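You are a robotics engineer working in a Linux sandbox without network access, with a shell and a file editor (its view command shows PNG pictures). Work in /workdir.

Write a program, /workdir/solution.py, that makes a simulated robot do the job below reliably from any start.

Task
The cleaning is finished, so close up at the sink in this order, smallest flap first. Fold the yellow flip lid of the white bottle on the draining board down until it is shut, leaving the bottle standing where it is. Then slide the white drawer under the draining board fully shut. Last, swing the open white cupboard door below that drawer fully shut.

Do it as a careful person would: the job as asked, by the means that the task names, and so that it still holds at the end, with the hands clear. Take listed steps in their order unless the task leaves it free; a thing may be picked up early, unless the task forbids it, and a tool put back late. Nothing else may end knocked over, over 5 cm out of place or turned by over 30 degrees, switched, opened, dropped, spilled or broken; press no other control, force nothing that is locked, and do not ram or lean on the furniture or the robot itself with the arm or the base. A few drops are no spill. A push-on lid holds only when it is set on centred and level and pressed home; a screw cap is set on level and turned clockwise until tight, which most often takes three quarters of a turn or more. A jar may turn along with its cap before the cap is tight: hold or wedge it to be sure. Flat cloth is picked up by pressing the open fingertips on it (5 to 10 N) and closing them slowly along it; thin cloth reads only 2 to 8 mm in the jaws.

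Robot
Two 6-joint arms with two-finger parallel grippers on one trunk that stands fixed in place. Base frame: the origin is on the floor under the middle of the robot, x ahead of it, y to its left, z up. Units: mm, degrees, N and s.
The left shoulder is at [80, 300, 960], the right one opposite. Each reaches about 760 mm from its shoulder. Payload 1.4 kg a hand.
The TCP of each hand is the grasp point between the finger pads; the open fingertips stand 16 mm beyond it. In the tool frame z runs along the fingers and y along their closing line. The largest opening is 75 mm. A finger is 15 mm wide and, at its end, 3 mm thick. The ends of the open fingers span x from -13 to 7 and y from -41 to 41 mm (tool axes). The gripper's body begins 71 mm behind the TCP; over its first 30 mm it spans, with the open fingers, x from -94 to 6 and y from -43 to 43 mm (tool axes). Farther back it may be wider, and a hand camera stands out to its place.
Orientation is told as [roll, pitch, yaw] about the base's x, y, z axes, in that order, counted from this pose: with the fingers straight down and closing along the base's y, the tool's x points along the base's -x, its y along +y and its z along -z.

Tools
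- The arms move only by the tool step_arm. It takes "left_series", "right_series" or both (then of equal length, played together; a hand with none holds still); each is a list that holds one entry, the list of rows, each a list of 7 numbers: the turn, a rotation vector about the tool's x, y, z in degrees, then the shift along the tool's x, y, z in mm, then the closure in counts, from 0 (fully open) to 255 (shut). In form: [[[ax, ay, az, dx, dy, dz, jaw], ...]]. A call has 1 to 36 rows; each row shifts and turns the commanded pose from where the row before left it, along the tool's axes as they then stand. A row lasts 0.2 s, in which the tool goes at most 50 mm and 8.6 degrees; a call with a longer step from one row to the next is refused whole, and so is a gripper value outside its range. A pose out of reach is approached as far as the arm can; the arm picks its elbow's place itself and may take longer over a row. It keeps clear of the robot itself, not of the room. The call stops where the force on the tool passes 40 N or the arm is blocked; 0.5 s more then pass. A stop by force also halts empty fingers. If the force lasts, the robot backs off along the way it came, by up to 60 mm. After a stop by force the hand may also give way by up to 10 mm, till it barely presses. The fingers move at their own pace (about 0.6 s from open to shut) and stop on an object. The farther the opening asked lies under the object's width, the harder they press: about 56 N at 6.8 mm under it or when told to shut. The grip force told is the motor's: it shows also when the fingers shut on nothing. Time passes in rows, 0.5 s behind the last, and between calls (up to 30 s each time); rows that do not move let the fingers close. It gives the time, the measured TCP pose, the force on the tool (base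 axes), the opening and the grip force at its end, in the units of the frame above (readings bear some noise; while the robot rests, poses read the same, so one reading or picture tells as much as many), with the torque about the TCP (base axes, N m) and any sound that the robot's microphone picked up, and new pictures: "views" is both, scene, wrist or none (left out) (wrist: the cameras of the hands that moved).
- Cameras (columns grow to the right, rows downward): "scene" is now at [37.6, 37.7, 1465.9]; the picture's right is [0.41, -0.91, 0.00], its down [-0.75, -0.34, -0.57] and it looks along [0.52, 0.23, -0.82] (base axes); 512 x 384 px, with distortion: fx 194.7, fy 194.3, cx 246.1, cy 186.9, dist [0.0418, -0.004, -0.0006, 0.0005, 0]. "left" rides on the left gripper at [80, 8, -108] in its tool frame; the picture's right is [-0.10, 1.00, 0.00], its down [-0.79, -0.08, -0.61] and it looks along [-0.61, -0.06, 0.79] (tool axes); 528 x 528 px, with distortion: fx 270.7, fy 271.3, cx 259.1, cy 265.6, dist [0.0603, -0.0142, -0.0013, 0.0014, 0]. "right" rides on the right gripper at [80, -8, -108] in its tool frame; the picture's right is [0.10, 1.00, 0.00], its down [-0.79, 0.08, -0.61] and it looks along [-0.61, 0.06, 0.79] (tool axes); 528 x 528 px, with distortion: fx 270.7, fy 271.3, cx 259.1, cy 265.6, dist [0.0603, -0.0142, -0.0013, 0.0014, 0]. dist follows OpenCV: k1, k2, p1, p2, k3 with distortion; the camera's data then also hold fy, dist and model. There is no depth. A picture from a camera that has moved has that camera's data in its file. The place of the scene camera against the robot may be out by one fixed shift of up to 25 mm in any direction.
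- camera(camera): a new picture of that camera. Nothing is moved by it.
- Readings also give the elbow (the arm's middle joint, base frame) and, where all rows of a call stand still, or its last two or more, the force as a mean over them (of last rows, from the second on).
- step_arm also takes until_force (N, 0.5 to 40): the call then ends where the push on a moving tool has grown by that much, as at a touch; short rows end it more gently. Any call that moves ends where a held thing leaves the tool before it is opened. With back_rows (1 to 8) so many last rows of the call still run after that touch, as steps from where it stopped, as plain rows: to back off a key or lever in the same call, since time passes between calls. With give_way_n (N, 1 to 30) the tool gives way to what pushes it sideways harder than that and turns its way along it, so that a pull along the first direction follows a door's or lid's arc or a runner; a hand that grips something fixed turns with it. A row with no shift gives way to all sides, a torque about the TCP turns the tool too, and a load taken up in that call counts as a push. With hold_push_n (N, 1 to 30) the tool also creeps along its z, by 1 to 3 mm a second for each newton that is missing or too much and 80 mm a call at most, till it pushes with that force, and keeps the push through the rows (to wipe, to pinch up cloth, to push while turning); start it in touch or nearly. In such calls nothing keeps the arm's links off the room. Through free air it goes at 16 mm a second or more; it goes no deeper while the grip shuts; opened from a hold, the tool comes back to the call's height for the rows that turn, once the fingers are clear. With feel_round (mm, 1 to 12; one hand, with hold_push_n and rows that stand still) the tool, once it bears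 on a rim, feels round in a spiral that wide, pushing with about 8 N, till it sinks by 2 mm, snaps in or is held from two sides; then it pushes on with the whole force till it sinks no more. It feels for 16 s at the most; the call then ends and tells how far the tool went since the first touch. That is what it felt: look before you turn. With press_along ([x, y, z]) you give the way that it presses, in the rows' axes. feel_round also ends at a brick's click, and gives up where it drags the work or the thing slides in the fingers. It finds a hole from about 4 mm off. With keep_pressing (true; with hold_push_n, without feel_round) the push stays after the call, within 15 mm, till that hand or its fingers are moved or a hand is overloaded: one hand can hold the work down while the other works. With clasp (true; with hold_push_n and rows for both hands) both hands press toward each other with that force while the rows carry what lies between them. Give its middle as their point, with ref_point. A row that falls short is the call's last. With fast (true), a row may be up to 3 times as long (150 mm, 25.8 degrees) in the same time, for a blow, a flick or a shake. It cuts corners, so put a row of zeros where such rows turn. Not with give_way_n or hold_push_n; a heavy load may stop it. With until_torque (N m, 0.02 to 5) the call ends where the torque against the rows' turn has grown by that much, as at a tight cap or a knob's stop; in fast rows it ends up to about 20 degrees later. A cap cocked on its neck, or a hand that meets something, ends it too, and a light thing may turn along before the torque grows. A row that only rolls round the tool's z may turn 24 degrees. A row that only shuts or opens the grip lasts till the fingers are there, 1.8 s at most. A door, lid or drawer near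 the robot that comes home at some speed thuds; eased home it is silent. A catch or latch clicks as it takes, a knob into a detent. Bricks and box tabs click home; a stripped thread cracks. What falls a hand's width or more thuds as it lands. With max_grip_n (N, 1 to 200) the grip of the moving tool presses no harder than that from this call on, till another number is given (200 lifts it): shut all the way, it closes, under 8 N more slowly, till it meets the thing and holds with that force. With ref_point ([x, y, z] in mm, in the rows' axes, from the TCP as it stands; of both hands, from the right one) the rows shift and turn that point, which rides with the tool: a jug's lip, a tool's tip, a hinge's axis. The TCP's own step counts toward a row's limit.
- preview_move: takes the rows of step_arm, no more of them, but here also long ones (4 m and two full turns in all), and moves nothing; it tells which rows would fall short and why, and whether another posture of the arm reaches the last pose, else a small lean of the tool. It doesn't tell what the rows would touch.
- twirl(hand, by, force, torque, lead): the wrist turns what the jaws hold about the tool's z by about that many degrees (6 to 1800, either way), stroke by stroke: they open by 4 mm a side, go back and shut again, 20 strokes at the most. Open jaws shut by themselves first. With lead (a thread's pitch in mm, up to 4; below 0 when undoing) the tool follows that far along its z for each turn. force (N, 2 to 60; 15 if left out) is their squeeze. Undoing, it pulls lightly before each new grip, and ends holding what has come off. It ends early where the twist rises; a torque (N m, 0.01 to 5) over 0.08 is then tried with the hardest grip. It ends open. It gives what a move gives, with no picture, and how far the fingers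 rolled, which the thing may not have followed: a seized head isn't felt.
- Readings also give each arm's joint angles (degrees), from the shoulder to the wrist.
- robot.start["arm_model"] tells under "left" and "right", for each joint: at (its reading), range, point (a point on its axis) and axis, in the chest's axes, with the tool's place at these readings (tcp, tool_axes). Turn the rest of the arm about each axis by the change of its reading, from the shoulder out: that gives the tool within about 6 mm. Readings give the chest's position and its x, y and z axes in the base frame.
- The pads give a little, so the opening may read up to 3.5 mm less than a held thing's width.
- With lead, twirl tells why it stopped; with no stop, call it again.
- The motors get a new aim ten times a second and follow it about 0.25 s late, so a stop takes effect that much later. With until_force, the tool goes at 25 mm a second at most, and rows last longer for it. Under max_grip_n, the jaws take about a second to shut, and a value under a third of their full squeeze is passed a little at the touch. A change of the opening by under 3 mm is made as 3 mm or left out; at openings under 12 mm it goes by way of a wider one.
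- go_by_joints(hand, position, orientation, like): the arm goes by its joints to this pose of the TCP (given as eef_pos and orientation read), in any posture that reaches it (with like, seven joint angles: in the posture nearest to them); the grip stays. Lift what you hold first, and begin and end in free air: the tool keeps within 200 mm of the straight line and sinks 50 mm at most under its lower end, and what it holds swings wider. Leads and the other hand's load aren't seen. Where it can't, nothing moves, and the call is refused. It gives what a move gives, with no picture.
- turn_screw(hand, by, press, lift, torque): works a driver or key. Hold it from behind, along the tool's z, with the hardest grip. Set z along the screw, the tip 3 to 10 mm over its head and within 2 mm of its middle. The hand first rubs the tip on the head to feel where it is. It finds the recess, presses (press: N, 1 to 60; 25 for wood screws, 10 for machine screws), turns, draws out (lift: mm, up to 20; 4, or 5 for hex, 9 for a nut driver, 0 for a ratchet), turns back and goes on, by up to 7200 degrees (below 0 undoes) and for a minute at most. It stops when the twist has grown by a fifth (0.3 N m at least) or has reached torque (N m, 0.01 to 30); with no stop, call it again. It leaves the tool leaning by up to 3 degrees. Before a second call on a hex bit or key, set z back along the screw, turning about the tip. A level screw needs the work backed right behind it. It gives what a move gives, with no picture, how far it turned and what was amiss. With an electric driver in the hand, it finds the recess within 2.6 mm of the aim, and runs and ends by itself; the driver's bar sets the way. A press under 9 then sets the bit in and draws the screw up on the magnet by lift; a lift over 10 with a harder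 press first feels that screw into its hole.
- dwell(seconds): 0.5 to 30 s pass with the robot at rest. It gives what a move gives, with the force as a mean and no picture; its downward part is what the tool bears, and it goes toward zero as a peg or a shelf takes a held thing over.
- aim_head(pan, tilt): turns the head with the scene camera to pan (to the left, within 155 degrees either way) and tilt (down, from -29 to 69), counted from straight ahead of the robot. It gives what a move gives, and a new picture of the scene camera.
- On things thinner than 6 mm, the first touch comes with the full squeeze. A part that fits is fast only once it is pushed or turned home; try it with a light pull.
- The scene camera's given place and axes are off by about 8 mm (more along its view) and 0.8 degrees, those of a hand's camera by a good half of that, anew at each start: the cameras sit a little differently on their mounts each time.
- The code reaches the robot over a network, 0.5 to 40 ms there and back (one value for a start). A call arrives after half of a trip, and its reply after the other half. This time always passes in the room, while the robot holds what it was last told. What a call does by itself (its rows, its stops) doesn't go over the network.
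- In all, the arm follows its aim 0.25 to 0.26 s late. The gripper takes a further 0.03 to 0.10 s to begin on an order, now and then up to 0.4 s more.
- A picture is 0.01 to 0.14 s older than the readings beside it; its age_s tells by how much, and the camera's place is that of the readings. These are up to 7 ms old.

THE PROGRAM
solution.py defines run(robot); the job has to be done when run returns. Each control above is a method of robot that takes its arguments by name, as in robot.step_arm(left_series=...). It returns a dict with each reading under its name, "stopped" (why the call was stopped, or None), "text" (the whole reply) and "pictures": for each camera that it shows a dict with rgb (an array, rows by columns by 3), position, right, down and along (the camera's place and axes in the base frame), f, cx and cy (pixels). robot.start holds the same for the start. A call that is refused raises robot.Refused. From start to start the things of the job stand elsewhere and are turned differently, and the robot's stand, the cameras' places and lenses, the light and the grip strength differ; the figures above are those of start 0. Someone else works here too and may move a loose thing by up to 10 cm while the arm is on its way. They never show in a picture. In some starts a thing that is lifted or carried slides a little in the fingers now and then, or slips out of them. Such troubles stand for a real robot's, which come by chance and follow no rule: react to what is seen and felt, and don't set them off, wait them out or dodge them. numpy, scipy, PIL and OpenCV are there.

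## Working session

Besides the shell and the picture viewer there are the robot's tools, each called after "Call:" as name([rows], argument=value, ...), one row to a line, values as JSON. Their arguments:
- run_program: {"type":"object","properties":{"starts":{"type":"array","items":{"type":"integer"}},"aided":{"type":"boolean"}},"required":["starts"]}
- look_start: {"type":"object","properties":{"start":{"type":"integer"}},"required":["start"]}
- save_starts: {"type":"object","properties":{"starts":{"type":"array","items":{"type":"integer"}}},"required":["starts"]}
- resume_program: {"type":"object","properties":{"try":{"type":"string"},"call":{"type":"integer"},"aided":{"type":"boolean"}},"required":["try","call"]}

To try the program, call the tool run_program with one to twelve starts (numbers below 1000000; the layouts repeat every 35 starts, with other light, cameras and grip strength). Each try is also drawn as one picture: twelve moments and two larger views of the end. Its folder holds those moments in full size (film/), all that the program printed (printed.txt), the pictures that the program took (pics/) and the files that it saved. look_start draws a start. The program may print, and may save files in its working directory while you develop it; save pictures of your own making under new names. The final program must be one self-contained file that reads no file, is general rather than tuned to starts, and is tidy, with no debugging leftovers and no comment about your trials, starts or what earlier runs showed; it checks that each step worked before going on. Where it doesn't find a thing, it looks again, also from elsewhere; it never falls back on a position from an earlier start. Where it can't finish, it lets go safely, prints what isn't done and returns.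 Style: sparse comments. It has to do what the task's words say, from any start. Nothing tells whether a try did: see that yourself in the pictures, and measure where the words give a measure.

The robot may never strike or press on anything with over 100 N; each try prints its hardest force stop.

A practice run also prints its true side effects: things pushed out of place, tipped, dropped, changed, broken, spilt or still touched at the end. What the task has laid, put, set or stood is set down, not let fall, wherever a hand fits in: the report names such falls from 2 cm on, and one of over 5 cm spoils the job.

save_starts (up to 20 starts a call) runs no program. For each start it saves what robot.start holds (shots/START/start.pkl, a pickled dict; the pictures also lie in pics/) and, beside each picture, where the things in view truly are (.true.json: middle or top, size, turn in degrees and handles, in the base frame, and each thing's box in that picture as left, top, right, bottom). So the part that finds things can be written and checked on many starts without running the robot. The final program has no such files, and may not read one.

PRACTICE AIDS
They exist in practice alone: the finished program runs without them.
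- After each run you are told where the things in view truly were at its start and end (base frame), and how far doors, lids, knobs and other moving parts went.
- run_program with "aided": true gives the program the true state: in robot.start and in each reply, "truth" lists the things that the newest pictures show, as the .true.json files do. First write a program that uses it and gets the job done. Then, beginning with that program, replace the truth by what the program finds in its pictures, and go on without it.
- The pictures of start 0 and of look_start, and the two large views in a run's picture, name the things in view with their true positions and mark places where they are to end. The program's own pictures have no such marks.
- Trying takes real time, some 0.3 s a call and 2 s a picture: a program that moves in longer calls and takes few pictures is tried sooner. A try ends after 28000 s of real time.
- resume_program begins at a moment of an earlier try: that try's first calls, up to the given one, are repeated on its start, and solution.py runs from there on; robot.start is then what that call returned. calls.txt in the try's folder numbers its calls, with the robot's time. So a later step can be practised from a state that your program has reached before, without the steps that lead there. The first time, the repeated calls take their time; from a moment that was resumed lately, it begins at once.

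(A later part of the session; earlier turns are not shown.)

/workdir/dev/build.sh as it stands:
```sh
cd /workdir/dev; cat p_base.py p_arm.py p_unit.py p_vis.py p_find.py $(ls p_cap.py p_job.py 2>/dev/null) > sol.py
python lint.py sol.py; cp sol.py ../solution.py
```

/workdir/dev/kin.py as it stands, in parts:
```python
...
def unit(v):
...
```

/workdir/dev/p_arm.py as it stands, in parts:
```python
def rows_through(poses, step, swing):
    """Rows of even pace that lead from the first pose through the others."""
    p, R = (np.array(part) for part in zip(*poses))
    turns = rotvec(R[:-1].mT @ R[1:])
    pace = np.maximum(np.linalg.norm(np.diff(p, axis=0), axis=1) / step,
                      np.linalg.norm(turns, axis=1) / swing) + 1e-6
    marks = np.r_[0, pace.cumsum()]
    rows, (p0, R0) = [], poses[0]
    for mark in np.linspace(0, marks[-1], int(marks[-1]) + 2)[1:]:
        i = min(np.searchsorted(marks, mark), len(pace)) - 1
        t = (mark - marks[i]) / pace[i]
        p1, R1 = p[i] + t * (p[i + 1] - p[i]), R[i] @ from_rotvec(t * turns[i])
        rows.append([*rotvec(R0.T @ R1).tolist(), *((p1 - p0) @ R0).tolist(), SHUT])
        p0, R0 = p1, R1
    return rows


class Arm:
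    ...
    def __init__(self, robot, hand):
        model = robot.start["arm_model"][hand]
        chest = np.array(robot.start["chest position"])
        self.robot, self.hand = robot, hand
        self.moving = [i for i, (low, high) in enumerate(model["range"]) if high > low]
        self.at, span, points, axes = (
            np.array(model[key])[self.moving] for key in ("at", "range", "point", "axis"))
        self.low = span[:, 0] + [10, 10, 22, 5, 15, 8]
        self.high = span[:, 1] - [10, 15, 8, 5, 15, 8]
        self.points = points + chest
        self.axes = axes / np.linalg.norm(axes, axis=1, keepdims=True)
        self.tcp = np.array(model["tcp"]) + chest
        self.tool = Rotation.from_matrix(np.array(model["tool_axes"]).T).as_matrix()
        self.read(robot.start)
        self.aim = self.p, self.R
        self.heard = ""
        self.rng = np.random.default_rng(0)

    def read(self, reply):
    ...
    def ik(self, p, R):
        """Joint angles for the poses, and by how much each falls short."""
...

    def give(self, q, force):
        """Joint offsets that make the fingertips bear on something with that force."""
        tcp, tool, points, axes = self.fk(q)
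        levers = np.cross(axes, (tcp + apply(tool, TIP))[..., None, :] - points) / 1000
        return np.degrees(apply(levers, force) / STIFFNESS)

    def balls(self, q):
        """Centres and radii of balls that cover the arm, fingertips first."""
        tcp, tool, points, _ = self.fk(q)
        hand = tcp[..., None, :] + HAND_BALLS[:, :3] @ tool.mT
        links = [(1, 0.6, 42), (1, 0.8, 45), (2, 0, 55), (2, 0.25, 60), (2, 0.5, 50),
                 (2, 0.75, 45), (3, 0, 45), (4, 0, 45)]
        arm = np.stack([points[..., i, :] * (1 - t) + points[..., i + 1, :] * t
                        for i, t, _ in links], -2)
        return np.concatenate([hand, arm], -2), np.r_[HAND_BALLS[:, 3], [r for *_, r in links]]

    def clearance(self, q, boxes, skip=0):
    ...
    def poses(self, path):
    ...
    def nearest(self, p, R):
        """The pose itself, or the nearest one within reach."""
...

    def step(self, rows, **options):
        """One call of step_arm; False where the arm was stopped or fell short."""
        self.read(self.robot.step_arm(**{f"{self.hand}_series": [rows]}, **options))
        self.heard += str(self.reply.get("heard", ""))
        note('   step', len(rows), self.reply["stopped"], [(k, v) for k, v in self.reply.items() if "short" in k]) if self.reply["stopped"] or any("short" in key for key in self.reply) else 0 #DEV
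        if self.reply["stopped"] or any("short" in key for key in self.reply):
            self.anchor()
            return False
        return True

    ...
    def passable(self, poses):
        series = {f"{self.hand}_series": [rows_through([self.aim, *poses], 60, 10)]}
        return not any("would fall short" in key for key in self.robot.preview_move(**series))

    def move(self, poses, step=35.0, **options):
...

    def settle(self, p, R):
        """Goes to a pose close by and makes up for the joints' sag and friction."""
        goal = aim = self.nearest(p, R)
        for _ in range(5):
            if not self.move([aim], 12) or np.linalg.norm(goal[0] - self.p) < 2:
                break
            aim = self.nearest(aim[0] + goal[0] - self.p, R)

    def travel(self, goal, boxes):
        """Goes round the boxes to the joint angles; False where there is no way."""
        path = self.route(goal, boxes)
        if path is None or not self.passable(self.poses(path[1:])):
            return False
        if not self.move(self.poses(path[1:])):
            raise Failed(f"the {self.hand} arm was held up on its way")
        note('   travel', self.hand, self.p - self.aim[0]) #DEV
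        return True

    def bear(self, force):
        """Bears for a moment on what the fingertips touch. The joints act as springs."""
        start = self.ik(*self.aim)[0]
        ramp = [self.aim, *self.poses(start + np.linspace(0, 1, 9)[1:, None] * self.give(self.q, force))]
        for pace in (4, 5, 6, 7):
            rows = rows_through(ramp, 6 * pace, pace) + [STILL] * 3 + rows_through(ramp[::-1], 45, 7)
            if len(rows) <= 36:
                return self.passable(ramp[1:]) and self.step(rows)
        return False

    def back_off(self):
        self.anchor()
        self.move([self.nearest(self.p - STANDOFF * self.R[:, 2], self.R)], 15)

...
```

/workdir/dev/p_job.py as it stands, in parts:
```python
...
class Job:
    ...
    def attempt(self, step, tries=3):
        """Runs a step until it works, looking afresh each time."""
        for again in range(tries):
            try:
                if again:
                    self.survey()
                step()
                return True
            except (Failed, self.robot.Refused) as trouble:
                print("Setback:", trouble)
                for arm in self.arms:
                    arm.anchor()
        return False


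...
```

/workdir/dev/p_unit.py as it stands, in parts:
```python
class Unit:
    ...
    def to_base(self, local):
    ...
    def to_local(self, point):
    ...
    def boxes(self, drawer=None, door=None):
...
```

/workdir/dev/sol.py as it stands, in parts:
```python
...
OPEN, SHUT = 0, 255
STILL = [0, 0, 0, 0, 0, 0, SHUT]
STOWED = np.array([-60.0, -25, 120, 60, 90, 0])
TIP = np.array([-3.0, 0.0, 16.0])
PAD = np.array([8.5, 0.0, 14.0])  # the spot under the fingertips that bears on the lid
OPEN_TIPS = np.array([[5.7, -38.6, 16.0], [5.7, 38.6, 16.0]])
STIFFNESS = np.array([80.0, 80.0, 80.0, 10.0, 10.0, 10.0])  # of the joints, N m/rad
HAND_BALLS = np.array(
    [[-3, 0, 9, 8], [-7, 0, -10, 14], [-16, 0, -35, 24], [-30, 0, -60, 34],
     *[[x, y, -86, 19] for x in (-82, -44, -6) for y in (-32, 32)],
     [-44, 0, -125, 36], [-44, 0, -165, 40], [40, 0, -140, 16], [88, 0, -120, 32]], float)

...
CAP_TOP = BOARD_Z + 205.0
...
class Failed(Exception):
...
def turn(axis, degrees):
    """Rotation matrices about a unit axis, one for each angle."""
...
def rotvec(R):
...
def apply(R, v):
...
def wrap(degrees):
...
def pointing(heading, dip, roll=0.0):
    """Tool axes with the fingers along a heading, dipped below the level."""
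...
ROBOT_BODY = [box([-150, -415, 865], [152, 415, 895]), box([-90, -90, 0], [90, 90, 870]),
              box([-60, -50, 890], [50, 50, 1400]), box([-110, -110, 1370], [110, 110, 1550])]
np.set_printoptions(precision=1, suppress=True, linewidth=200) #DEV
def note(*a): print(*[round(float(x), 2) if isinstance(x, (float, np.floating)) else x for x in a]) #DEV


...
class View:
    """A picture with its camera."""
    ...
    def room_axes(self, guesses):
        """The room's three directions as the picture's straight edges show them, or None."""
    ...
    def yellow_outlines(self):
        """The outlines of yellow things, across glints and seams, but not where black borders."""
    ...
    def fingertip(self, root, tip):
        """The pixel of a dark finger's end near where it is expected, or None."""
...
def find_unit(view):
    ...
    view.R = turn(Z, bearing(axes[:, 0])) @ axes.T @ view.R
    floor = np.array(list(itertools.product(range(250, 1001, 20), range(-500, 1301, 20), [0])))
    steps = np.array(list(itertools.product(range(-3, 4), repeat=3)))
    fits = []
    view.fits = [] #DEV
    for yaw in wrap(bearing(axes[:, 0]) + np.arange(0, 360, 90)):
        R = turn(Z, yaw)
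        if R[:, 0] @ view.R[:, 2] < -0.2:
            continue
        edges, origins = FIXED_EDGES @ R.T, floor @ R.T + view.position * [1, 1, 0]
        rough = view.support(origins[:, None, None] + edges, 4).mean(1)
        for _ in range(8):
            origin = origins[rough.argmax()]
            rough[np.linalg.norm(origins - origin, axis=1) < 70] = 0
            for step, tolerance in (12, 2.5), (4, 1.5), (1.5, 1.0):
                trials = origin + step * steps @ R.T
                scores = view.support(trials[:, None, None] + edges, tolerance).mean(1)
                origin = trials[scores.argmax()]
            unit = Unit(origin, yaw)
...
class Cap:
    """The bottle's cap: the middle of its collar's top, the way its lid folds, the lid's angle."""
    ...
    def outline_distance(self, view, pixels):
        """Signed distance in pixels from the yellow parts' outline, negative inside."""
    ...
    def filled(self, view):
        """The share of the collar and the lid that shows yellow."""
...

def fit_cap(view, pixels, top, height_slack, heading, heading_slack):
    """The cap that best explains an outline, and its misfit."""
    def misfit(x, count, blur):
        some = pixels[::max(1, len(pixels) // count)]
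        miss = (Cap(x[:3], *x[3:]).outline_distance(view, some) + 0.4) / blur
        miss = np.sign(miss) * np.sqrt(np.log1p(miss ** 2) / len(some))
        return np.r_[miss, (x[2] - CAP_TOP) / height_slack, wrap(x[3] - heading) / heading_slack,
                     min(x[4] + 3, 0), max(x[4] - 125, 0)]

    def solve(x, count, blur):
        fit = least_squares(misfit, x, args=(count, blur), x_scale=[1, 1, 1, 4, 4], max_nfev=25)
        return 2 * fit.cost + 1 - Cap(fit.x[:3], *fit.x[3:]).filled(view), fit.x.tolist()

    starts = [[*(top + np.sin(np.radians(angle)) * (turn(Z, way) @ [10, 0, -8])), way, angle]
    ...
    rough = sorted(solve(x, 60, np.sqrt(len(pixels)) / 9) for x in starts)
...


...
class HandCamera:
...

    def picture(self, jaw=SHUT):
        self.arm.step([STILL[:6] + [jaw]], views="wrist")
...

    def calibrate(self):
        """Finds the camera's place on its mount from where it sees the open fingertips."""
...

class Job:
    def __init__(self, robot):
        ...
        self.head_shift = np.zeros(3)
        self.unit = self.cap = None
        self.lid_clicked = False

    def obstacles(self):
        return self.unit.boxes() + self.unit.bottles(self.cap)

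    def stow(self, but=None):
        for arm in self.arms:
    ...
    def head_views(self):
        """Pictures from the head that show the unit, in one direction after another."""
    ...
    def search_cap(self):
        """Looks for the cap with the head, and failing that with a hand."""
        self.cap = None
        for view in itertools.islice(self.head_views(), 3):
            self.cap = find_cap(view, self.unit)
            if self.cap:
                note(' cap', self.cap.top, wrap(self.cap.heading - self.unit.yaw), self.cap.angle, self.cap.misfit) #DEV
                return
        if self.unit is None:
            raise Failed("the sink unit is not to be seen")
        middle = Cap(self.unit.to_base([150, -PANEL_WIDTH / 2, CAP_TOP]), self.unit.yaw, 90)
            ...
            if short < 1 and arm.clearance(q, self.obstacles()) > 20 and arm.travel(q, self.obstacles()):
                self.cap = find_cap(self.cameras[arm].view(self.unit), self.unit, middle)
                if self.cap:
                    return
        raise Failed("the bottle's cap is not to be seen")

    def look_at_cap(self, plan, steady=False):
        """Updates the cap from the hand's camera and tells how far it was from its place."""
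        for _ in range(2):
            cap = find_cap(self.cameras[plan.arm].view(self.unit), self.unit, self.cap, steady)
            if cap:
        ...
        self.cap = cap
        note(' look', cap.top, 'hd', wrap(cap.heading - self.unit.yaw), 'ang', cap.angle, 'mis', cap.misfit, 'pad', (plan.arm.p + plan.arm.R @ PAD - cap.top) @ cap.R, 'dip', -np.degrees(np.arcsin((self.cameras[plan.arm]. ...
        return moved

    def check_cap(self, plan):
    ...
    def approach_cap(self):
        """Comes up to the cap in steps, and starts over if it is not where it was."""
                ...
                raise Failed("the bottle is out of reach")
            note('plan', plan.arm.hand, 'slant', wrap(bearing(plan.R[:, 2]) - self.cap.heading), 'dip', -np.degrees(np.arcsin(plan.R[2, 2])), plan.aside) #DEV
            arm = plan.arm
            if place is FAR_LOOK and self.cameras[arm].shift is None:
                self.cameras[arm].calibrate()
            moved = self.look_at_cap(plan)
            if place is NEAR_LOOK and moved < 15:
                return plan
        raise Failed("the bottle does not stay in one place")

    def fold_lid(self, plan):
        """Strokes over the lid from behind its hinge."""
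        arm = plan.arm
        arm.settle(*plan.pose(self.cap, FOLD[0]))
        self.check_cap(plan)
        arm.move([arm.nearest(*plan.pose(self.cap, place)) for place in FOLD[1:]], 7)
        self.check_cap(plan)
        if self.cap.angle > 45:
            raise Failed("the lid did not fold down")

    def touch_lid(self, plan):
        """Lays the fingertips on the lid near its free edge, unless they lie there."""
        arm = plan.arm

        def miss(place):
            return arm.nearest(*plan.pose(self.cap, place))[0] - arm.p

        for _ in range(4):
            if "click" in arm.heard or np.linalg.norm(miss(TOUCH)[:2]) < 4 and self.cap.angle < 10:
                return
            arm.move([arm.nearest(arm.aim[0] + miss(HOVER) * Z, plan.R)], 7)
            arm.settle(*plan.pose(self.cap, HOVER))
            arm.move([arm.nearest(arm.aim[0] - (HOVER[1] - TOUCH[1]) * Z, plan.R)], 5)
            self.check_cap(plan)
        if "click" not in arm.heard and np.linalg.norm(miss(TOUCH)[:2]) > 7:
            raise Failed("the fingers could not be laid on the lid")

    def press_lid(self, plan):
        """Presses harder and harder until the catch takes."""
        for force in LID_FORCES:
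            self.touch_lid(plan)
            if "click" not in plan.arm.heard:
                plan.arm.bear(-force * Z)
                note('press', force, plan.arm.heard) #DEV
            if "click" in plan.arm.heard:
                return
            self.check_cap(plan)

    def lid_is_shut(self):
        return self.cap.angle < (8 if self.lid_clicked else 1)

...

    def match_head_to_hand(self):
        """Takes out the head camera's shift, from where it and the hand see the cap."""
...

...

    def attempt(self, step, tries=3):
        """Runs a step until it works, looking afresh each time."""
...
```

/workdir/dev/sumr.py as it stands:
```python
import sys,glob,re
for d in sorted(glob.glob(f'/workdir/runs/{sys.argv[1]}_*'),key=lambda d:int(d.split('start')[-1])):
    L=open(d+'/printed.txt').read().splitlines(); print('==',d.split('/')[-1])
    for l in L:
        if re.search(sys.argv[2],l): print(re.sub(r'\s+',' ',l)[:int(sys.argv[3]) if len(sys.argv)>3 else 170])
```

```bash
cd /workdir/dev && mkdir -p old && cp p_*.py old/ && python - <<'E'
import re
s=open('p_base.py').read()
s=s.replace('''STILL = [0, 0, 0, 0, 0, 0, SHUT]
''','''STILL = [0.0] * 6
''').replace('''PAD = np.array([8.5, 0.0, 14.0])  # the spot under the fingertips that bears on the lid
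''','''PAD = np.array([7.0, 37.5, 14.0])  # the spot on an open finger that bears on the lid
''').replace('''HAND_BALLS = np.array(
    [[-3, 0, 9, 8], [-7, 0, -10, 14], [-16, 0, -35, 24], [-30, 0, -60, 34],
     *[[x, y, -86, 19] for x in (-82, -44, -6) for y in (-32, 32)],
''','''FINGER_BALLS = np.array(
    [[x, side * y, z, r] for x, y, z, r in [(-3, 38, 9, 8), (-7, 35, -10, 14), (-16, 26, -35, 24), (-30, 12, -60, 34)]
     for side in (-1, 1)], float)
HAND_BALLS = np.array(
    [*[[x, y, -86, 19] for x in (-82, -44, -6) for y in (-32, 32)],
''')
open('p_base.py','w').write(s)

s=open('p_arm.py').read()
s=s.replace("*((p1 - p0) @ R0).tolist(), SHUT])","*((p1 - p0) @ R0).tolist()])")
s=s.replace('''        self.heard = ""
        self.rng''','''        self.jaw, self.heard = SHUT, ""
        self.rng''')
s=s.replace('''    def give(self, q, force):
        """Joint offsets that make the fingertips bear on something with that force."""''','''    def give(self, q, force, spot=TIP):
        """Joint offsets that make a spot of the hand bear on something with that force."""''').replace("(tcp + apply(tool, TIP))","(tcp + apply(tool, spot))")
s=s.replace('''        hand = tcp[..., None, :] + HAND_BALLS[:, :3] @ tool.mT
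''','''        own = np.r_[FINGER_BALLS * [1, self.jaw == OPEN, 1, 1], HAND_BALLS]
        hand = tcp[..., None, :] + own[:, :3] @ tool.mT
''').replace("np.r_[HAND_BALLS[:, 3], [r","np.r_[own[:, 3], [r")
s=s.replace('''    def step(self, rows, **options):''','''    def series(self, rows):
        return {f"{self.hand}_series": [[[*row, self.jaw] for row in rows]]}

    def step(self, rows, **options):''').replace('''**{f"{self.hand}_series": [rows]}, **options''','''**self.series(rows), **options''')
s=s.replace('''        series = {f"{self.hand}_series": [rows_through([self.aim, *poses], 60, 10)]}
''','''        series = self.series(rows_through([self.aim, *poses], 60, 10))
''')
i,j=s.index('    def settle'),s.index('    def travel')
s=s[:i]+'''    def settle(self, p, R, spot):
        """Brings a spot of the hand to its place in a pose close by, despite sag and friction."""
        aim = self.nearest(p, R)
        goal = aim[0] + aim[1] @ spot
        for _ in range(6):
            free = self.move([aim], 12)
            miss = goal - self.p - self.R @ spot
            note('     settle', miss) #DEV
            if not free or np.linalg.norm(miss) < 2:
                break
            aim = self.nearest(aim[0] + miss, R)
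        self.move([(self.p, self.R)], 12)

'''+s[j:]
i,j=s.index('    def bear'),s.index('    def back_off')
s=s[:i]+'''    def bear(self, force, spot=TIP):
        """Bears for a moment on what the spot touches. The joints act as springs."""
        offsets = np.linspace(0, 1, 9)[1:, None] * self.give(self.q, force, spot)
        ramp = [self.aim, *self.poses(self.ik(*self.aim)[0] + offsets)]
        for pace in 4, 5, 6, 7:
            rows = rows_through(ramp, 6 * pace, pace) + [STILL] * 3 + rows_through(ramp[::-1], 45, 7)
            if len(rows) <= 36:
                return self.passable(ramp[1:]) and self.step(rows)
        return False

'''+s[j:]
open('p_arm.py','w').write(s)

s=open('p_unit.py').read()
s=s.replace("skip=4","skip=8").replace("skip=2","skip=4")
open('p_unit.py','w').write(s)

s=open('p_cap.py').read()
s=s[:s.index('def fit_cap')]+'''def fit_cap(view, pixels, top, prior, slack):
    """The cap that best explains an outline, and its misfit. Prior and slack: x, y, z, heading."""
    def misfit(x, count, blur):
        some = pixels[::max(1, len(pixels) // count)]
        miss = (Cap(x[:3], *x[3:]).outline_distance(view, some) + 0.4) / blur
        miss = np.sign(miss) * np.sqrt(np.log1p(miss ** 2) / len(some))
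        strayed = np.r_[x[:3] - prior[:3], wrap(x[3] - prior[3])] / slack
        return np.r_[miss, strayed, min(x[4] + 3, 0), max(x[4] - 125, 0)]

    def solve(x, count, blur):
        fit = least_squares(misfit, x, args=(count, blur), x_scale=[1, 1, 1, 4, 4], max_nfev=25)
        return 2 * fit.cost + 1 - Cap(fit.x[:3], *fit.x[3:]).filled(view), fit.x.tolist()

    starts = [[*(top + np.sin(np.radians(angle)) * (turn(Z, way) @ [10, 0, -8])), way, angle]
              for way in prior[3] + np.arange(0, min(360, slack[3]), 60) for angle in (100, 50, 20, 4)]
    rough = sorted(solve(x, 60, np.sqrt(len(pixels)) / 9) for x in starts)
    cost, x = min(solve(x, 250, 0.7) for _, x in rough[:4])
    return Cap(x[:3], wrap(x[3]), x[4]), cost


def find_cap(view, unit, last=None, steady=False):
    """The cap over the draining board, or None.

    From afar its height gives its distance, from nearby its size does. A low lid hardly shows
    its heading, so that is kept, and a steady cap is expected close to where it last was.
    """
    def over_board(point, slack):
        x, y, z = unit.to_local(point)
        return -50 < x < 480 and -450 < y < 50 and abs(z - CAP_TOP) < slack

    if last is None:
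        prior, slack = [0, 0, CAP_TOP, 0], [np.inf, np.inf, 3, np.inf]
    elif steady:
        prior, slack = [*last.top, last.heading], [12, 12, 12, 30]
    else:
        prior, slack = [*last.top, last.heading], [500, 500, 150, 30 if last.angle < 45 else 400]
    found = []
    for pixels in view.yellow_outlines():
        ray = view.rays(pixels.mean(0))[0]
        if last is None:
            top = view.position + ray * (CAP_TOP + 8 - view.position[2]) / min(ray[2], -0.01)
        else:
            top = view.position + ray * np.linalg.norm(last.top - view.position)
        if over_board(top, 80):
            cap, misfit = fit_cap(view, pixels, top, prior, slack)
            cap.misfit, cap.pixels = misfit, pixels #DEV
            if misfit < 2.5 and cap.filled(view) > 0.5 and over_board(cap.top, 45):
                found.append((misfit, cap))
    return min(found, key=lambda fit: fit[0])[1] if found else None
'''
open('p_cap.py','w').write(s)

s=open('p_job.py').read()
i,j=s.index('    def picture(self'),s.index('class Job')
s=s[:i]+'''    def calibrate(self, view):
        """Finds the camera's place on its mount from where it sees the open fingertips."""
        arm = self.arm
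        tips = arm.p + OPEN_TIPS @ arm.R.T
        pixels = [view.fingertip(tip - 16 * arm.R[:, 2], tip) for tip in tips]
        if arm.reply[f"{arm.hand}_width"] > 74 and all(pixel is not None for pixel in pixels):
            rays = view.rays(pixels)
            across = np.eye(3) - rays[:, :, None] * rays[:, None]
            shift = np.linalg.solve(across.sum(0), apply(across, tips).sum(0)) - view.position
            if np.linalg.norm(shift) < 30:
                self.shift = shift @ arm.R
        note('calib', self.shift) #DEV

    def view(self, unit, spot):
        """A view that is true relative to a spot of the open hand as it is read."""
        arm = self.arm
        if arm.jaw != OPEN:
            arm.jaw = OPEN
            arm.step([STILL])
        arm.step([STILL], views="wrist")
        view = View(arm.reply["pictures"][arm.hand])
        if self.shift is None:
            self.calibrate(view)
        if self.shift is not None:
            view.position += arm.R @ self.shift
        axes = view.room_axes(self.TILTS @ unit.R)
        if axes is not None and np.linalg.norm(rotvec(unit.R @ axes.T)) < 10:
            self.tilt = unit.R @ axes.T
        pivot = arm.p + arm.R @ spot
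        view.position, view.R = pivot + self.tilt @ (view.position - pivot), self.tilt @ view.R
        return view


# Places of the finger pad as (along the fold, above the collar, drawn back along the fingers).
FAR_LOOK = (-20, 30, 150)
NEAR_LOOK = (-60, 22, 45)
FOLD = [(-60, 22, 0), (-18, 22, 0), (-4, 19, 0), (6, 16, 0)]
HOVER = (11, 20, 0)
LID_FORCES = (8, 12, 16, 20, 24, 28, 33)


class LidPlan:
    """A way to hold the open hand at the cap.

    The hand is rolled: its upper finger bears on the lid, the lower one trails behind the hinge.
    """

    def __init__(self, arm, R, pad, short=0.0):
        self.arm, self.R, self.pad, self.short = arm, R, pad, short

    def pose(self, cap, place):
        along, above, back = place
        return cap.to_base([along, 0, above]) - apply(self.R, self.pad + back * Z), self.R

    def pad_on(self, cap):
        return (self.arm.p + self.arm.R @ self.pad - cap.top) @ cap.R

    @classmethod
    def ranked(cls, arms, unit, cap, in_use):
        """Best first: dipped so that the tip bears, and about square to the fold."""
        slant, dip, side = np.array(list(itertools.product(
            range(20, 126, 5), (12, 10, 8, 6, 4, 2, 0, -2), (1, -1))), float).T
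        R = pointing(cap.heading - side * slant, dip, side * 40)
        pads, found = PAD + np.outer(side - 1, PAD * Y), []
        for arm in arms:
            good, short = np.ones(len(R), bool), 0
            for place in FAR_LOOK, NEAR_LOOK, FOLD[0], HOVER:
                q, miss = arm.ik(*cls(arm, R, pads).pose(cap, place))
                good &= (miss < 5 if place[2] else miss < 60)
                good &= arm.clearance(q, unit.boxes() + ROBOT_BODY) > 25
                short = np.maximum(short, miss)
            cost = (3 * short - dip + np.abs(q[:, 4] - 90) / 20 - 5 * (arm is in_use)
                    + np.abs(slant - 80) / 10 + np.maximum(slant - 90, 0) / 3)
            found += [(cost[i], cls(arm, R[i], pads[i], short[i])) for i in np.flatnonzero(good)]
        return [plan for _, plan in sorted(found, key=lambda pair: pair[0])]


'''+s[j:]
s=s.replace('''                continue
            if self.unit is None:''','''                continue
            arm.jaw = SHUT
            if self.unit is None:''')
s=s.replace('''        self.cap = None
        for view in itertools.islice(self.head_views(), 3):
            self.cap = find_cap(view, self.unit)
            if self.cap:
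                note(' cap', self.cap.top, wrap(self.cap.heading - self.unit.yaw), self.cap.angle, self.cap.misfit) #DEV
                return
''','''        for view in itertools.islice(self.head_views(), 3):
            cap = find_cap(view, self.unit)
            if cap:
                note(' cap', cap.top, wrap(cap.heading - self.unit.yaw), cap.angle, cap.misfit) #DEV
                return cap
        self.cap = None
''').replace('''                self.cap = find_cap(self.cameras[arm].view(self.unit), self.unit, middle)
                if self.cap:
                    return
''','''                cap = find_cap(self.cameras[arm].view(self.unit, TIP), self.unit, middle)
                if cap:
                    return cap
''')
s=s.replace("find_cap(self.cameras[plan.arm].view(self.unit), self.unit, self.cap, steady)","find_cap(self.cameras[plan.arm].view(self.unit, plan.pad), self.unit, self.cap, steady)")
s=s.replace("(plan.arm.p + plan.arm.R @ PAD - cap.top) @ cap.R","plan.pad_on(cap)")
s=s.replace("-np.degrees(np.arcsin(plan.R[2, 2])), plan.aside)","-np.degrees(np.arcsin(plan.R[2, 2])), plan.short)")
s=s.replace('''            if place is FAR_LOOK and self.cameras[arm].shift is None:
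                self.cameras[arm].calibrate()
''','').replace('''            if place is NEAR_LOOK and moved < 15:
                return plan
''','''            if place is NEAR_LOOK and moved < 15:
                if plan.short > 10:
                    raise Failed("the bottle is out of reach")
                return plan
''')
i,j=s.index('    def fold_lid'),s.index('    def match_head')
s=s[:i]+'''    def fold_lid(self, plan):
        """Strokes over the lid from behind its hinge."""
        arm = plan.arm
        arm.settle(*plan.pose(self.cap, FOLD[0]), plan.pad)
        if self.look_at_cap(plan) > 15:
            raise Failed("the bottle is not where it was")
        arm.move([arm.nearest(*plan.pose(self.cap, place)) for place in FOLD[1:]], 7)
        self.check_cap(plan)

    def touch_lid(self, plan):
        """Lays the fingertip on the lid near its free edge, unless it lies there."""
        arm = plan.arm

        def lies_on_lid(slack):
            along, aside, above = plan.pad_on(self.cap)
            return np.hypot(along - HOVER[0], aside) < slack and 6 < above < 17

        for slack in 4, 4, 4, 5, 6:
            if "click" in arm.heard or lies_on_lid(slack):
                return
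            if self.cap.angle > 55:
                raise Failed("the lid did not fold down")
            arm.move([arm.nearest(arm.p + (HOVER[1] + 3 - plan.pad_on(self.cap)[2]) * Z, arm.R)], 7)
            arm.settle(*plan.pose(self.cap, HOVER), plan.pad)
            arm.move([arm.nearest(arm.p + (4 - plan.pad_on(self.cap)[2]) * Z, arm.R)], 5)
            self.check_cap(plan)
        if "click" not in arm.heard and not lies_on_lid(6):
            raise Failed("the finger could not be laid on the lid")

    def press_lid(self, plan):
        """Presses harder and harder until the catch takes."""
        for force in LID_FORCES:
            self.touch_lid(plan)
            if "click" not in plan.arm.heard:
                plan.arm.bear(-force * Z, plan.pad)
                note('press', force, plan.arm.heard, plan.pad_on(self.cap)) #DEV
            if "click" in plan.arm.heard:
                return
            self.check_cap(plan)

    def lid_is_shut(self):
        return self.cap.angle < (15 if self.lid_clicked else 1)

    def shut_lid(self):
        last = self.cap
        cap = self.search_cap()
        self.cap = Cap(cap.top, last.heading, last.angle) if last and last.angle < 45 else cap
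        plan = self.approach_cap()
        arm = plan.arm
        arm.heard = ""
        try:
            if not self.lid_is_shut():
                self.fold_lid(plan)
                self.press_lid(plan)
        finally:
            self.lid_clicked |= "click" in arm.heard
            lifted = arm.p + 14 * Z
            for back in 0, 130:
                arm.move([arm.nearest(lifted - back * plan.R[:, 2], arm.R)], 20)
        self.check_cap(plan)
        if not self.lid_is_shut():
            raise Failed("the lid does not snap shut")
        self.match_head_to_hand()

'''+s[j:]
s=s.replace("def attempt(self, step, tries=3)","def attempt(self, step, tries=TRIES)").replace("class Job:","TRIES = 1 #DEV\nclass Job:")
open('p_job.py','w').write(s)
E
sh build.sh; grep -n "PAD\|STILL" sol.py
```

```text
18:STILL = [0.0] * 6
21:PAD = np.array([7.0, 37.5, 14.0])  # the spot on an open finger that bears on the lid
287:            rows = rows_through(ramp, 6 * pace, pace) + [STILL] * 3 + rows_through(ramp[::-1], 45, 7)
733:            arm.step([STILL])
734:        arm.step([STILL], views="wrist")
778:        pads, found = PAD + np.outer(side - 1, PAD * Y), []
```

Call:
run_program(starts=[10,24,8], aided=true)

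```text
start 10: the program ran to its end; ended at 136 s after 82 calls; force stops 0; side effects: none; picture: runs/019_start10/film.png
truly, at the start (base frame, mm): cream cleaner flip lid middle [761.0, -115.0, 1085.0], turned to 100.0 degrees (shut 0.0, open 150.0); sink drawer middle [666.0, -154.0, 734.0], slid to 60.0 (shut 0.0, open 334.0); sink left door middle [558.0, -33.0, 390.0], turned to 20.0 degrees (shut 0.0, open 95.0); dish brush middle [642.0, -270.0, 724.0], turned 135.0 degrees; chain oil middle [781.0, -435.0, 970.0], turned -145.0 degrees; sink middle door middle [314.0, -375.0, 467.0], turned to 0.0 degrees (shut 0.0, open 95.0); cream cleaner middle [781.0, -96.0, 962.0], turned 135.0 degrees
truly, at the end (base frame, mm): cream cleaner flip lid middle [781.0, -96.0, 1069.0], turned to -0.0 degrees (shut 0.0, open 150.0); sink drawer middle [709.0, -196.0, 734.0], slid to 0.0 (shut 0.0, open 334.0); sink left door middle [600.0, -89.0, 390.0], turned to 0.0 degrees (shut 0.0, open 95.0); tap spout middle [394.0, -784.0, 1055.0], turned to 0.0 degrees (shut -65.0, open 15.0); hot tap middle [502.0, -762.0, 915.0], turned to -0.0 degrees (shut 0.0, open 120.0); cold tap middle [416.0, -848.0, 915.0], turned to 0.0 degrees (shut 0.0, open 120.0)
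truly, parts that move: cream cleaner flip lid turns from 0 (shut) to 150 (open) degrees: 100 at the start, -0 to 100 on the way, -0 at the end; sink drawer slides from 0 (shut) to 334 (open) mm: 60 at the start, -0 to 60 on the way, 0 at the end; sink left door turns from 0 (shut) to 95 (open) degrees: 20 at the start, 0 to 20 on the way, 0 at the end; sink middle door turns from 0 (shut) to 95 (open) degrees: 0 at the start, 0 to 0 on the way, 0 at the end; tap spout turns from -65 (shut) to 15 (open) degrees: 0 at the start, 0 to 0 on the way, 0 at the end; cold tap turns from 0 (shut) to 120 (open) degrees: 0 at the start, 0 to 0 on the way, 0 at the end; hot tap turns from 0 (shut) to 120 (open) degrees: -0 at the start, -0 to -0 on the way, -0 at the end; bike cleaner trigger turns from 0 (shut) to 22 (open) degrees: -0 at the start, -0 to -0 on the way, -0 at the end
p 6.08 tilt [-0.8  0.1  1.2] [5.2, 60.0, 20.0, [781.0, -96.0, 962.0]]
press 16  [12.1 -1.6 16.1]
 look [ 781.3  -93.2 1059.6] hd 90.38 ang 6.4 mis 0.74 pad [12.  -0.2 15.4] dip 6.49 tilt [-0.7  0.   1.2] [5.3, 60.0, 20.0, [781.0, -96.0, 962.0]]
   step 24 stopped in row 17 (right hand): the arm was blocked (hand on something outside); the commanded pose is now the measured one []
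press 20  [12.7 -4.3 15.1]
 look [ 780.4  -91.2 1058.4] hd 90.78 ang 7.66 mis 0.72 pad [11.9 -6.4 16.3] dip 3.62 tilt [-0.6 -0.1  1.1] [5.3, 60.0, 20.0, [781.0, -96.0, 962.0]]
     settle [-0.1  2.1 -8.3]
     settle [-0.6 -0.5  3.5]
     settle [-0.1 -0.5  3.4]
     settle [0.2 0.1 0.9]
 look [ 782.   -92.7 1058.7] hd 91.26 ang 7.24 mis 0.66 pad [11.8 -0.  15.5] dip 5.26 tilt [-0.8  0.1  1.2] [5.1, 60.0, 20.0, [781.0, -96.0, 962.0]]
   step 28 stopped in row 17 (right hand): the arm was blocked (hand on something outside); the commanded pose is now the measured one []
press 24 click [ 9.  -0.1 13.7]
 look [ 781.7  -92.8 1060.3] hd 90.44 ang -0.56 mis 0.27 pad [-67.4  95.5  37.7] dip 5.47 tilt [-0.8 -0.   1.2] [-0.0, 60.0, 20.0, [781.0, -96.0, 962.0]]
   travel right [ 5.2 -4.1  4.9]
unit (array([739.3,  83.1]), -45.1, 61.5, 20.5) [168, 46, 67, 55]
head shift [  4.7 -18.5  -0. ] [744.   64.5   0. ]
   travel left [ 2.2 -0.2  2.9]
push drawer left [-65. 780.   0.   0.   0.] 0
   main [-15.9 -64.5 786.9] [-9.5 -3.3  4.5]  [-0.0, 19.9, 20.0, [781.0, -96.0, 962.0]]
   8 [ -7.6 -64.6 786.2] [-7.3 -3.5  4.4] thud [-0.0, 0.2, 20.0, [781.0, -96.0, 962.0]]
   1 [  0.3 -64.5 787. ] [-4.8 -2.1  2.6] thud [-0.0, 0.2, 20.0, [781.0, -96.0, 962.0]]
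   step 2 stopped in row 2 (left hand): the force on the tool changed by as much as was asked; the commanded pose now lies on the row's line, as far along as the tool got []
   -6 [  3.4 -63.7 785.8] [-0.6  0.6 -0.2] thud [-0.0, -0.0, 20.0, [781.0, -96.0, 962.0]]
   travel left [ 3.9  1.7 -0.6]
unit (array([744.7,  63.6]), -45.1, 1.5, 20.5) [179, 50, 71, 59]
   travel right [ 7.  -6.3  2. ]
push door right [-290.  630.   30.   20.  -40.] 0
   main [  -3.8 -288.5  633.6] [-0.1  1.7  0.4] click [-0.0, 0.0, 0.0, [781.0, -96.0, 962.0]]
   8 [  -2.7 -288.3  633. ] [-2.1 -0.2  1. ] click [-0.0, 0.0, -0.0, [781.0, -96.0, 962.0]]
   1 [  -2.  -287.1  631.6] [-5.8 -2.6  5.7] click [-0.0, 0.0, -0.0, [781.0, -96.0, 962.0]]
   travel right [11.2 -4.5  6.4]
unit (array([744.7,  63.7]), -45.1, -1.5, 1.0) [173, 52, 71, 50]
The lid, the drawer and the door are shut.

start 24: the program ran to its end; ended at 112 s after 63 calls; force stops 0; side effects: none; picture: runs/019_start24/film.png
truly, at the start (base frame, mm): cream cleaner flip lid middle [776.0, -171.0, 1085.0], turned to 100.0 degrees (shut 0.0, open 150.0); sink drawer middle [737.0, -154.0, 734.0], slid to 60.0 (shut 0.0, open 334.0); sink left door middle [629.0, -33.0, 390.0], turned to 20.0 degrees (shut 0.0, open 95.0); dish brush middle [712.0, -270.0, 724.0], turned 135.0 degrees; sink middle door middle [385.0, -375.0, 467.0], turned to 0.0 degrees (shut 0.0, open 95.0); cream cleaner middle [795.0, -152.0, 962.0], turned 135.0 degrees
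truly, at the end (base frame, mm): cream cleaner flip lid middle [796.0, -152.0, 1069.0], turned to -0.0 degrees (shut 0.0, open 150.0); sink drawer middle [779.0, -196.0, 734.0], slid to 0.0 (shut 0.0, open 334.0); sink left door middle [671.0, -89.0, 390.0], turned to -0.0 degrees (shut 0.0, open 95.0); tap spout middle [465.0, -784.0, 1055.0], turned to 0.0 degrees (shut -65.0, open 15.0)
truly, parts that move: cream cleaner flip lid turns from 0 (shut) to 150 (open) degrees: 100 at the start, -0 to 100 on the way, -0 at the end; sink drawer slides from 0 (shut) to 334 (open) mm: 60 at the start, 0 to 60 on the way, 0 at the end; sink left door turns from 0 (shut) to 95 (open) degrees: 20 at the start, 0 to 20 on the way, -0 at the end; sink middle door turns from 0 (shut) to 95 (open) degrees: 0 at the start, 0 to 0 on the way, 0 at the end; tap spout turns from -65 (shut) to 15 (open) degrees: 0 at the start, 0 to 0 on the way, 0 at the end; bike cleaner trigger turns from 0 (shut) to 22 (open) degrees: -0 at the start, -0 to -0 on the way, -0 at the end; chain oil button slides from 0 (shut) to 4 (open) mm: -0 at the start, -0 to -0 on the way, -0 at the end; glass cleaner trigger turns from 0 (shut) to 22 (open) degrees: -0 at the start, -0 to -0 on the way, -0 at the end
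60.0, 20.0, [795.0, -152.0, 962.0]]
     settle [ 2.4 -0.8 -3.9]
     settle [-1.2 -0.2 -1.2]
 look [ 808.  -151.5 1047.5] hd 89.8 ang 99.03 mis 0.44 pad [-58.7  -0.7  22.8] dip 3.19 tilt [-1.7 -1.7  3.3] [100.0, 60.0, 20.0, [795.0, -152.0, 962.0]]
 look [ 807.  -147.2 1046.6] hd 92.15 ang 32.8 mis 1.26 pad [ 0.6 -5.8 28.4] dip 2.55 tilt [-1.6 -2.   3.3] [32.3, 60.0, 20.0, [795.0, -152.0, 962.0]]
     settle [-1.6  1.7  5.4]
     settle [-1.2  0.2  2. ]
     settle [0.5 0.2 2.4]
     settle [-0.1 -0.1  3.9]
     settle [-0.4 -0.1 -0.8]
 look [ 808.2 -147.9 1045.8] hd 89.54 ang 8.21 mis 0.83 pad [ 8.9  1.6 19. ] dip 2.33 tilt [-1.6 -1.9  3.4] [4.8, 60.0, 20.0, [795.0, -152.0, 962.0]]
     settle [-0.2 -0.3  4.7]
     settle [-1.3 -0.4  2.3]
     settle [0.4 0.6 0.9]
 look [ 808.6 -149.  1045.6] hd 88.1 ang 8.99 mis 1.03 pad [ 9.7  1.4 16.1] dip 2.06 tilt [-1.7 -1.9  3.4] [4.7, 60.0, 20.0, [795.0, -152.0, 962.0]]
press 8 click [11.6  2.2 12.7]
 look [ 806.1 -150.  1047.9] hd 89.65 ang 0.33 mis 0.33 pad [-59.5 106.2  17.4] dip 4.37 tilt [-1.5 -1.7  3.7] [-0.0, 60.0, 20.0, [796.0, -152.0, 962.0]]
   travel right [ 1.4 -1.9  1. ]
unit (array([832.1,  56.6]), -45.3, 61.5, 20.75) [184, 59, 65, 60]
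head shift [-8.6  3.6 -0. ] [823.5  60.2   0. ]
   travel right [2.8 1.5 2.5]
push drawer right [-335.  780.   15.   10.  -40.] 0
   main [ -24.  -330.8  783.1] [-4.8 -6.2  6.4]  [-0.0, 20.3, 20.0, [796.0, -152.0, 962.0]]
   8 [  -8.5 -335.4  784. ] [-1.1 -1.8  2.6] thud [-0.0, 0.3, 20.0, [796.0, -152.0, 962.0]]
   1 [  -4.2 -334.3  783.3] [-2.3 -4.3  4.4] thud [-0.0, 0.0, 20.0, [796.0, -152.0, 962.0]]
   -6 [  -3.7 -334.   783. ] [-4.7 -3.4  3.3] thud [-0.0, -0.0, 20.0, [796.0, -152.0, 962.0]]
   -13 [  -3.3 -333.4  782.5] [-8.8 -6.3  4.4] thud [-0.0, -0.0, 20.0, [796.0, -152.0, 962.0]]
   travel right [ 0.6  3.  -1.9]
unit (array([824.2,  60.8]), -45.3, 1.5, 20.5) [188, 63, 64, 62]
   travel right [ 4.  -1.2  6.8]
push door right [-290.  630.   30.   20.    0.] 0
   main [ -16.5 -289.1  627.2] [-0.4  3.  -2.1] click [-0.0, 0.0, 0.0, [796.0, -152.0, 962.0]]
   8 [  -9.9 -291.2  626.9] [-0.3 -2.1  1.8] click [-0.0, 0.0, 0.0, [796.0, -152.0, 962.0]]
   1 [  -6.5 -288.7  628.5] [-2.3 -2.9  2.1] click [-0.0, 0.0, -0.0, [796.0, -152.0, 962.0]]
   -6 [  -5.9 -286.7  628. ] [-4.9 -3.4  2.7] click [-0.0, 0.0, -0.0, [796.0, -152.0, 962.0]]
   travel right [ 1.8  0.8 -0.2]
unit (array([823.1,  59.6]), -45.3, 0.0, 0.5) [177, 62, 65, 50]
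The lid, the drawer and the door are shut.

start 8: the program ran to its end; ended at 109 s after 65 calls; force stops 0; side effects: none; picture: runs/019_start8/film.png
truly, at the start (base frame, mm): cream cleaner flip lid middle [481.0, 513.0, 1085.0], turned to 100.0 degrees (shut 0.0, open 150.0); sink drawer middle [472.0, 419.0, 734.0], slid to 60.0 (shut 0.0, open 334.0); sink left door middle [351.0, 311.0, 390.0], turned to 20.0 degrees (shut 0.0, open 95.0); sink plug middle [327.0, 444.0, 719.0], turned -135.0 degrees; dish brush middle [589.0, 394.0, 724.0], turned -135.0 degrees; bike cleaner middle [640.0, 606.0, 1001.0], turned -55.0 degrees; glass cleaner middle [538.0, 681.0, 961.0], turned -55.0 degrees; bike cleaner trigger middle [615.0, 589.0, 1096.0], turned to -0.0 degrees (shut 0.0, open 22.0); chain oil middle [753.0, 534.0, 970.0], turned -55.0 degrees
truly, at the end (base frame, mm): cream cleaner flip lid middle [461.0, 533.0, 1069.0], turned to -0.0 degrees (shut 0.0, open 150.0); sink drawer middle [514.0, 461.0, 734.0], slid to 0.0 (shut 0.0, open 334.0); sink left door middle [407.0, 353.0, 390.0], turned to 0.0 degrees (shut 0.0, open 95.0); cream cleaner middle [462.0, 532.0, 962.0], turned -135.0 degrees; glass cleaner trigger middle [513.0, 663.0, 1016.0], turned to -0.0 degrees (shut 0.0, open 22.0); dresser right drawer middle [167.0, 816.0, 750.0], slid to 0.0 (shut 0.0, open 322.0); descaler spray trigger middle [62.0, 891.0, 1062.0], turned to -0.0 degrees (shut 0.0, open 22.0); glass cleaner middle [538.0, 681.0, 961.0], turned -55.0 degrees; descaler spray middle [87.0, 908.0, 1000.0], turned -55.0 degrees
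truly, parts that move: cream cleaner flip lid turns from 0 (shut) to 150 (open) degrees: 100 at the start, -0 to 100 on the way, -0 at the end; sink drawer slides from 0 (shut) to 334 (open) mm: 60 at the start, -0 to 60 on the way, 0 at the end; sink left door turns from 0 (shut) to 95 (open) degrees: 20 at the start, 0 to 20 on the way, 0 at the end; bike cleaner trigger turns from 0 (shut) to 22 (open) degrees: -0 at the start, -0 to -0 on the way, -0 at the end; dresser right drawer slides from 0 (shut) to 322 (open) mm: 0 at the start, 0 to 0 on the way, 0 at the end; descaler spray trigger turns from 0 (shut) to 22 (open) degrees: -0 at the start, -0 to -0 on the way, -0 at the end; glass cleaner trigger turns from 0 (shut) to 22 (open) degrees: -0 at the start, -0 to -0 on the way, -0 at the end; chain oil button slides from 0 (shut) to 4 (open) mm: -0 at the start, -0 to -0 on the way, -0 at the end
2.0, 532.0, 962.0]]
     settle [-3.   1.5  2.1]
     settle [ 0.1 -0.2  0.3]
 look [ 464.7  532.5 1060.3] hd 91.79 ang 5.5 mis 0.74 pad [11.4  0.1 13.9] dip 10.51 tilt [ 0.  -1.2 -1.5] [5.2, 60.0, 20.0, [462.0, 532.0, 962.0]]
press 8  [12.2 -0.6 14.2]
 look [ 464.7  533.  1060.2] hd 92.69 ang 5.14 mis 0.7 pad [11.8 -0.3 14.2] dip 10.16 tilt [ 0.  -1.3 -1.5] [5.2, 60.0, 20.0, [462.0, 532.0, 962.0]]
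press 12  [12.  -0.7 14.1]
 look [ 465.3  532.3 1060.1] hd 92.9 ang 5.04 mis 0.62 pad [12.5 -0.9 14.1] dip 9.93 tilt [-0.1 -1.2 -1.5] [5.2, 60.0, 20.0, [462.0, 532.0, 962.0]]
press 16  [12.2 -0.4 14.3]
 look [ 464.8  531.8 1060.4] hd 92.87 ang 4.85 mis 0.63 pad [12.3 -1.2 13.9] dip 10.01 tilt [-0.1 -1.2 -1.4] [5.1, 60.0, 20.0, [461.0, 533.0, 962.0]]
press 20  [13.3 -1.3 14.2]
 look [ 464.3  532.6 1060.3] hd 92.48 ang 5.37 mis 0.75 pad [12.1 -1.  14.3] dip 10.19 tilt [ 0.1 -1.3 -1.3] [5.2, 60.0, 20.0, [462.0, 533.0, 962.0]]
press 24 click [11.5 -0.8 11.1]
 look [ 464.9  532.6 1062.3] hd 91.89 ang -0.54 mis 1.32 pad [-12.2 123.3  44.8] dip 11.52 tilt [ 0.1 -1.  -1.6] [-0.0, 60.0, 20.0, [462.0, 532.0, 962.0]]
   travel left [ 0.7  1.5 -0.2]
unit (array([264.4, 474.9]), 45.3, 61.5, 20.5) [188, 67, 70, 51]
head shift [-2.3 18.5 -0. ] [262.1 493.4   0. ]
   travel left [ 1.2 -0.9  2.8]
push drawer left [-335.  780.  -15.   20.   80.] 0
   main [ -17.4 -333.5  783.1] [-2.1  1.6  3.4] thud [-0.0, 0.1, 20.0, [462.0, 532.0, 962.0]]
   8 [ -11.3 -334.1  782.4] [-2.8  0.2  1.9] thud [-0.0, 0.1, 20.0, [462.0, 532.0, 962.0]]
   1 [  -7.4 -333.6  782.7] [-4.4  2.   4.2] thud [-0.0, -0.0, 20.0, [462.0, 532.0, 962.0]]
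   -6 [  -6.5 -333.5  782.5] [-10.7   2.5   2.2] thud [-0.0, -0.0, 20.0, [462.0, 532.0, 962.0]]
   -13 [  -6.  -333.5  782.1] [-14.4   4.6   4.6] thud [-0.0, -0.0, 20.0, [462.0, 532.0, 962.0]]
   travel left [1.2 2.7 3.9]
unit (array([262. , 493.4]), 45.3, 3.0, 20.5) [192, 69, 66, 57]
   travel left [-1.   0.   3.3]
push door left [-290.  630.   15.   20.   40.] 0
   main [ -17.8 -291.8  632.9] [-0.7  3.4  3.1] click [-0.0, 0.0, 0.0, [462.0, 532.0, 962.0]]
   8 [ -10.3 -292.9  633.8] [-0.3  0.8  2. ] click [-0.0, 0.0, 0.0, [462.0, 532.0, 962.0]]
   1 [  -7.4 -292.8  633.8] [-5.  -1.7  2.7] click [-0.0, 0.0, -0.0, [462.0, 532.0, 962.0]]
   -6 [  -7.2 -292.3  633.5] [-7.9 -0.5  3.8] click [-0.0, 0.0, -0.0, [462.0, 532.0, 962.0]]
   travel left [ 0.9 -0.4  2.3]
unit (array([262. , 493.4]), 45.3, -3.0, 1.75) [186, 70, 65, 52]
The lid, the drawer and the door are shut.
```

```bash
cd /workdir/dev && python - <<'E'
s=open('p_arm.py').read()
s=s.replace("else x for x in a]) #DEV","else x for x in a], file=open('log.txt', 'a')) #DEV")
open('p_arm.py','w').write(s)
s=open('p_job.py').read()
s=s.replace("TRIES = 1 #DEV\n","").replace("tries=TRIES","tries=3").replace('''                print("Setback:", trouble)
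''','''                print("Setback:", trouble)
                note("Setback:", trouble) #DEV
''')
open('p_job.py','w').write(s)
s=open('sumr.py').read().replace("open(d+'/printed.txt')","open((glob.glob(d+'/**/log.txt',recursive=True)+[d+'/printed.txt'])[0])")
open('sumr.py','w').write(s)
E
sh build.sh
```

```text
(no output)
```

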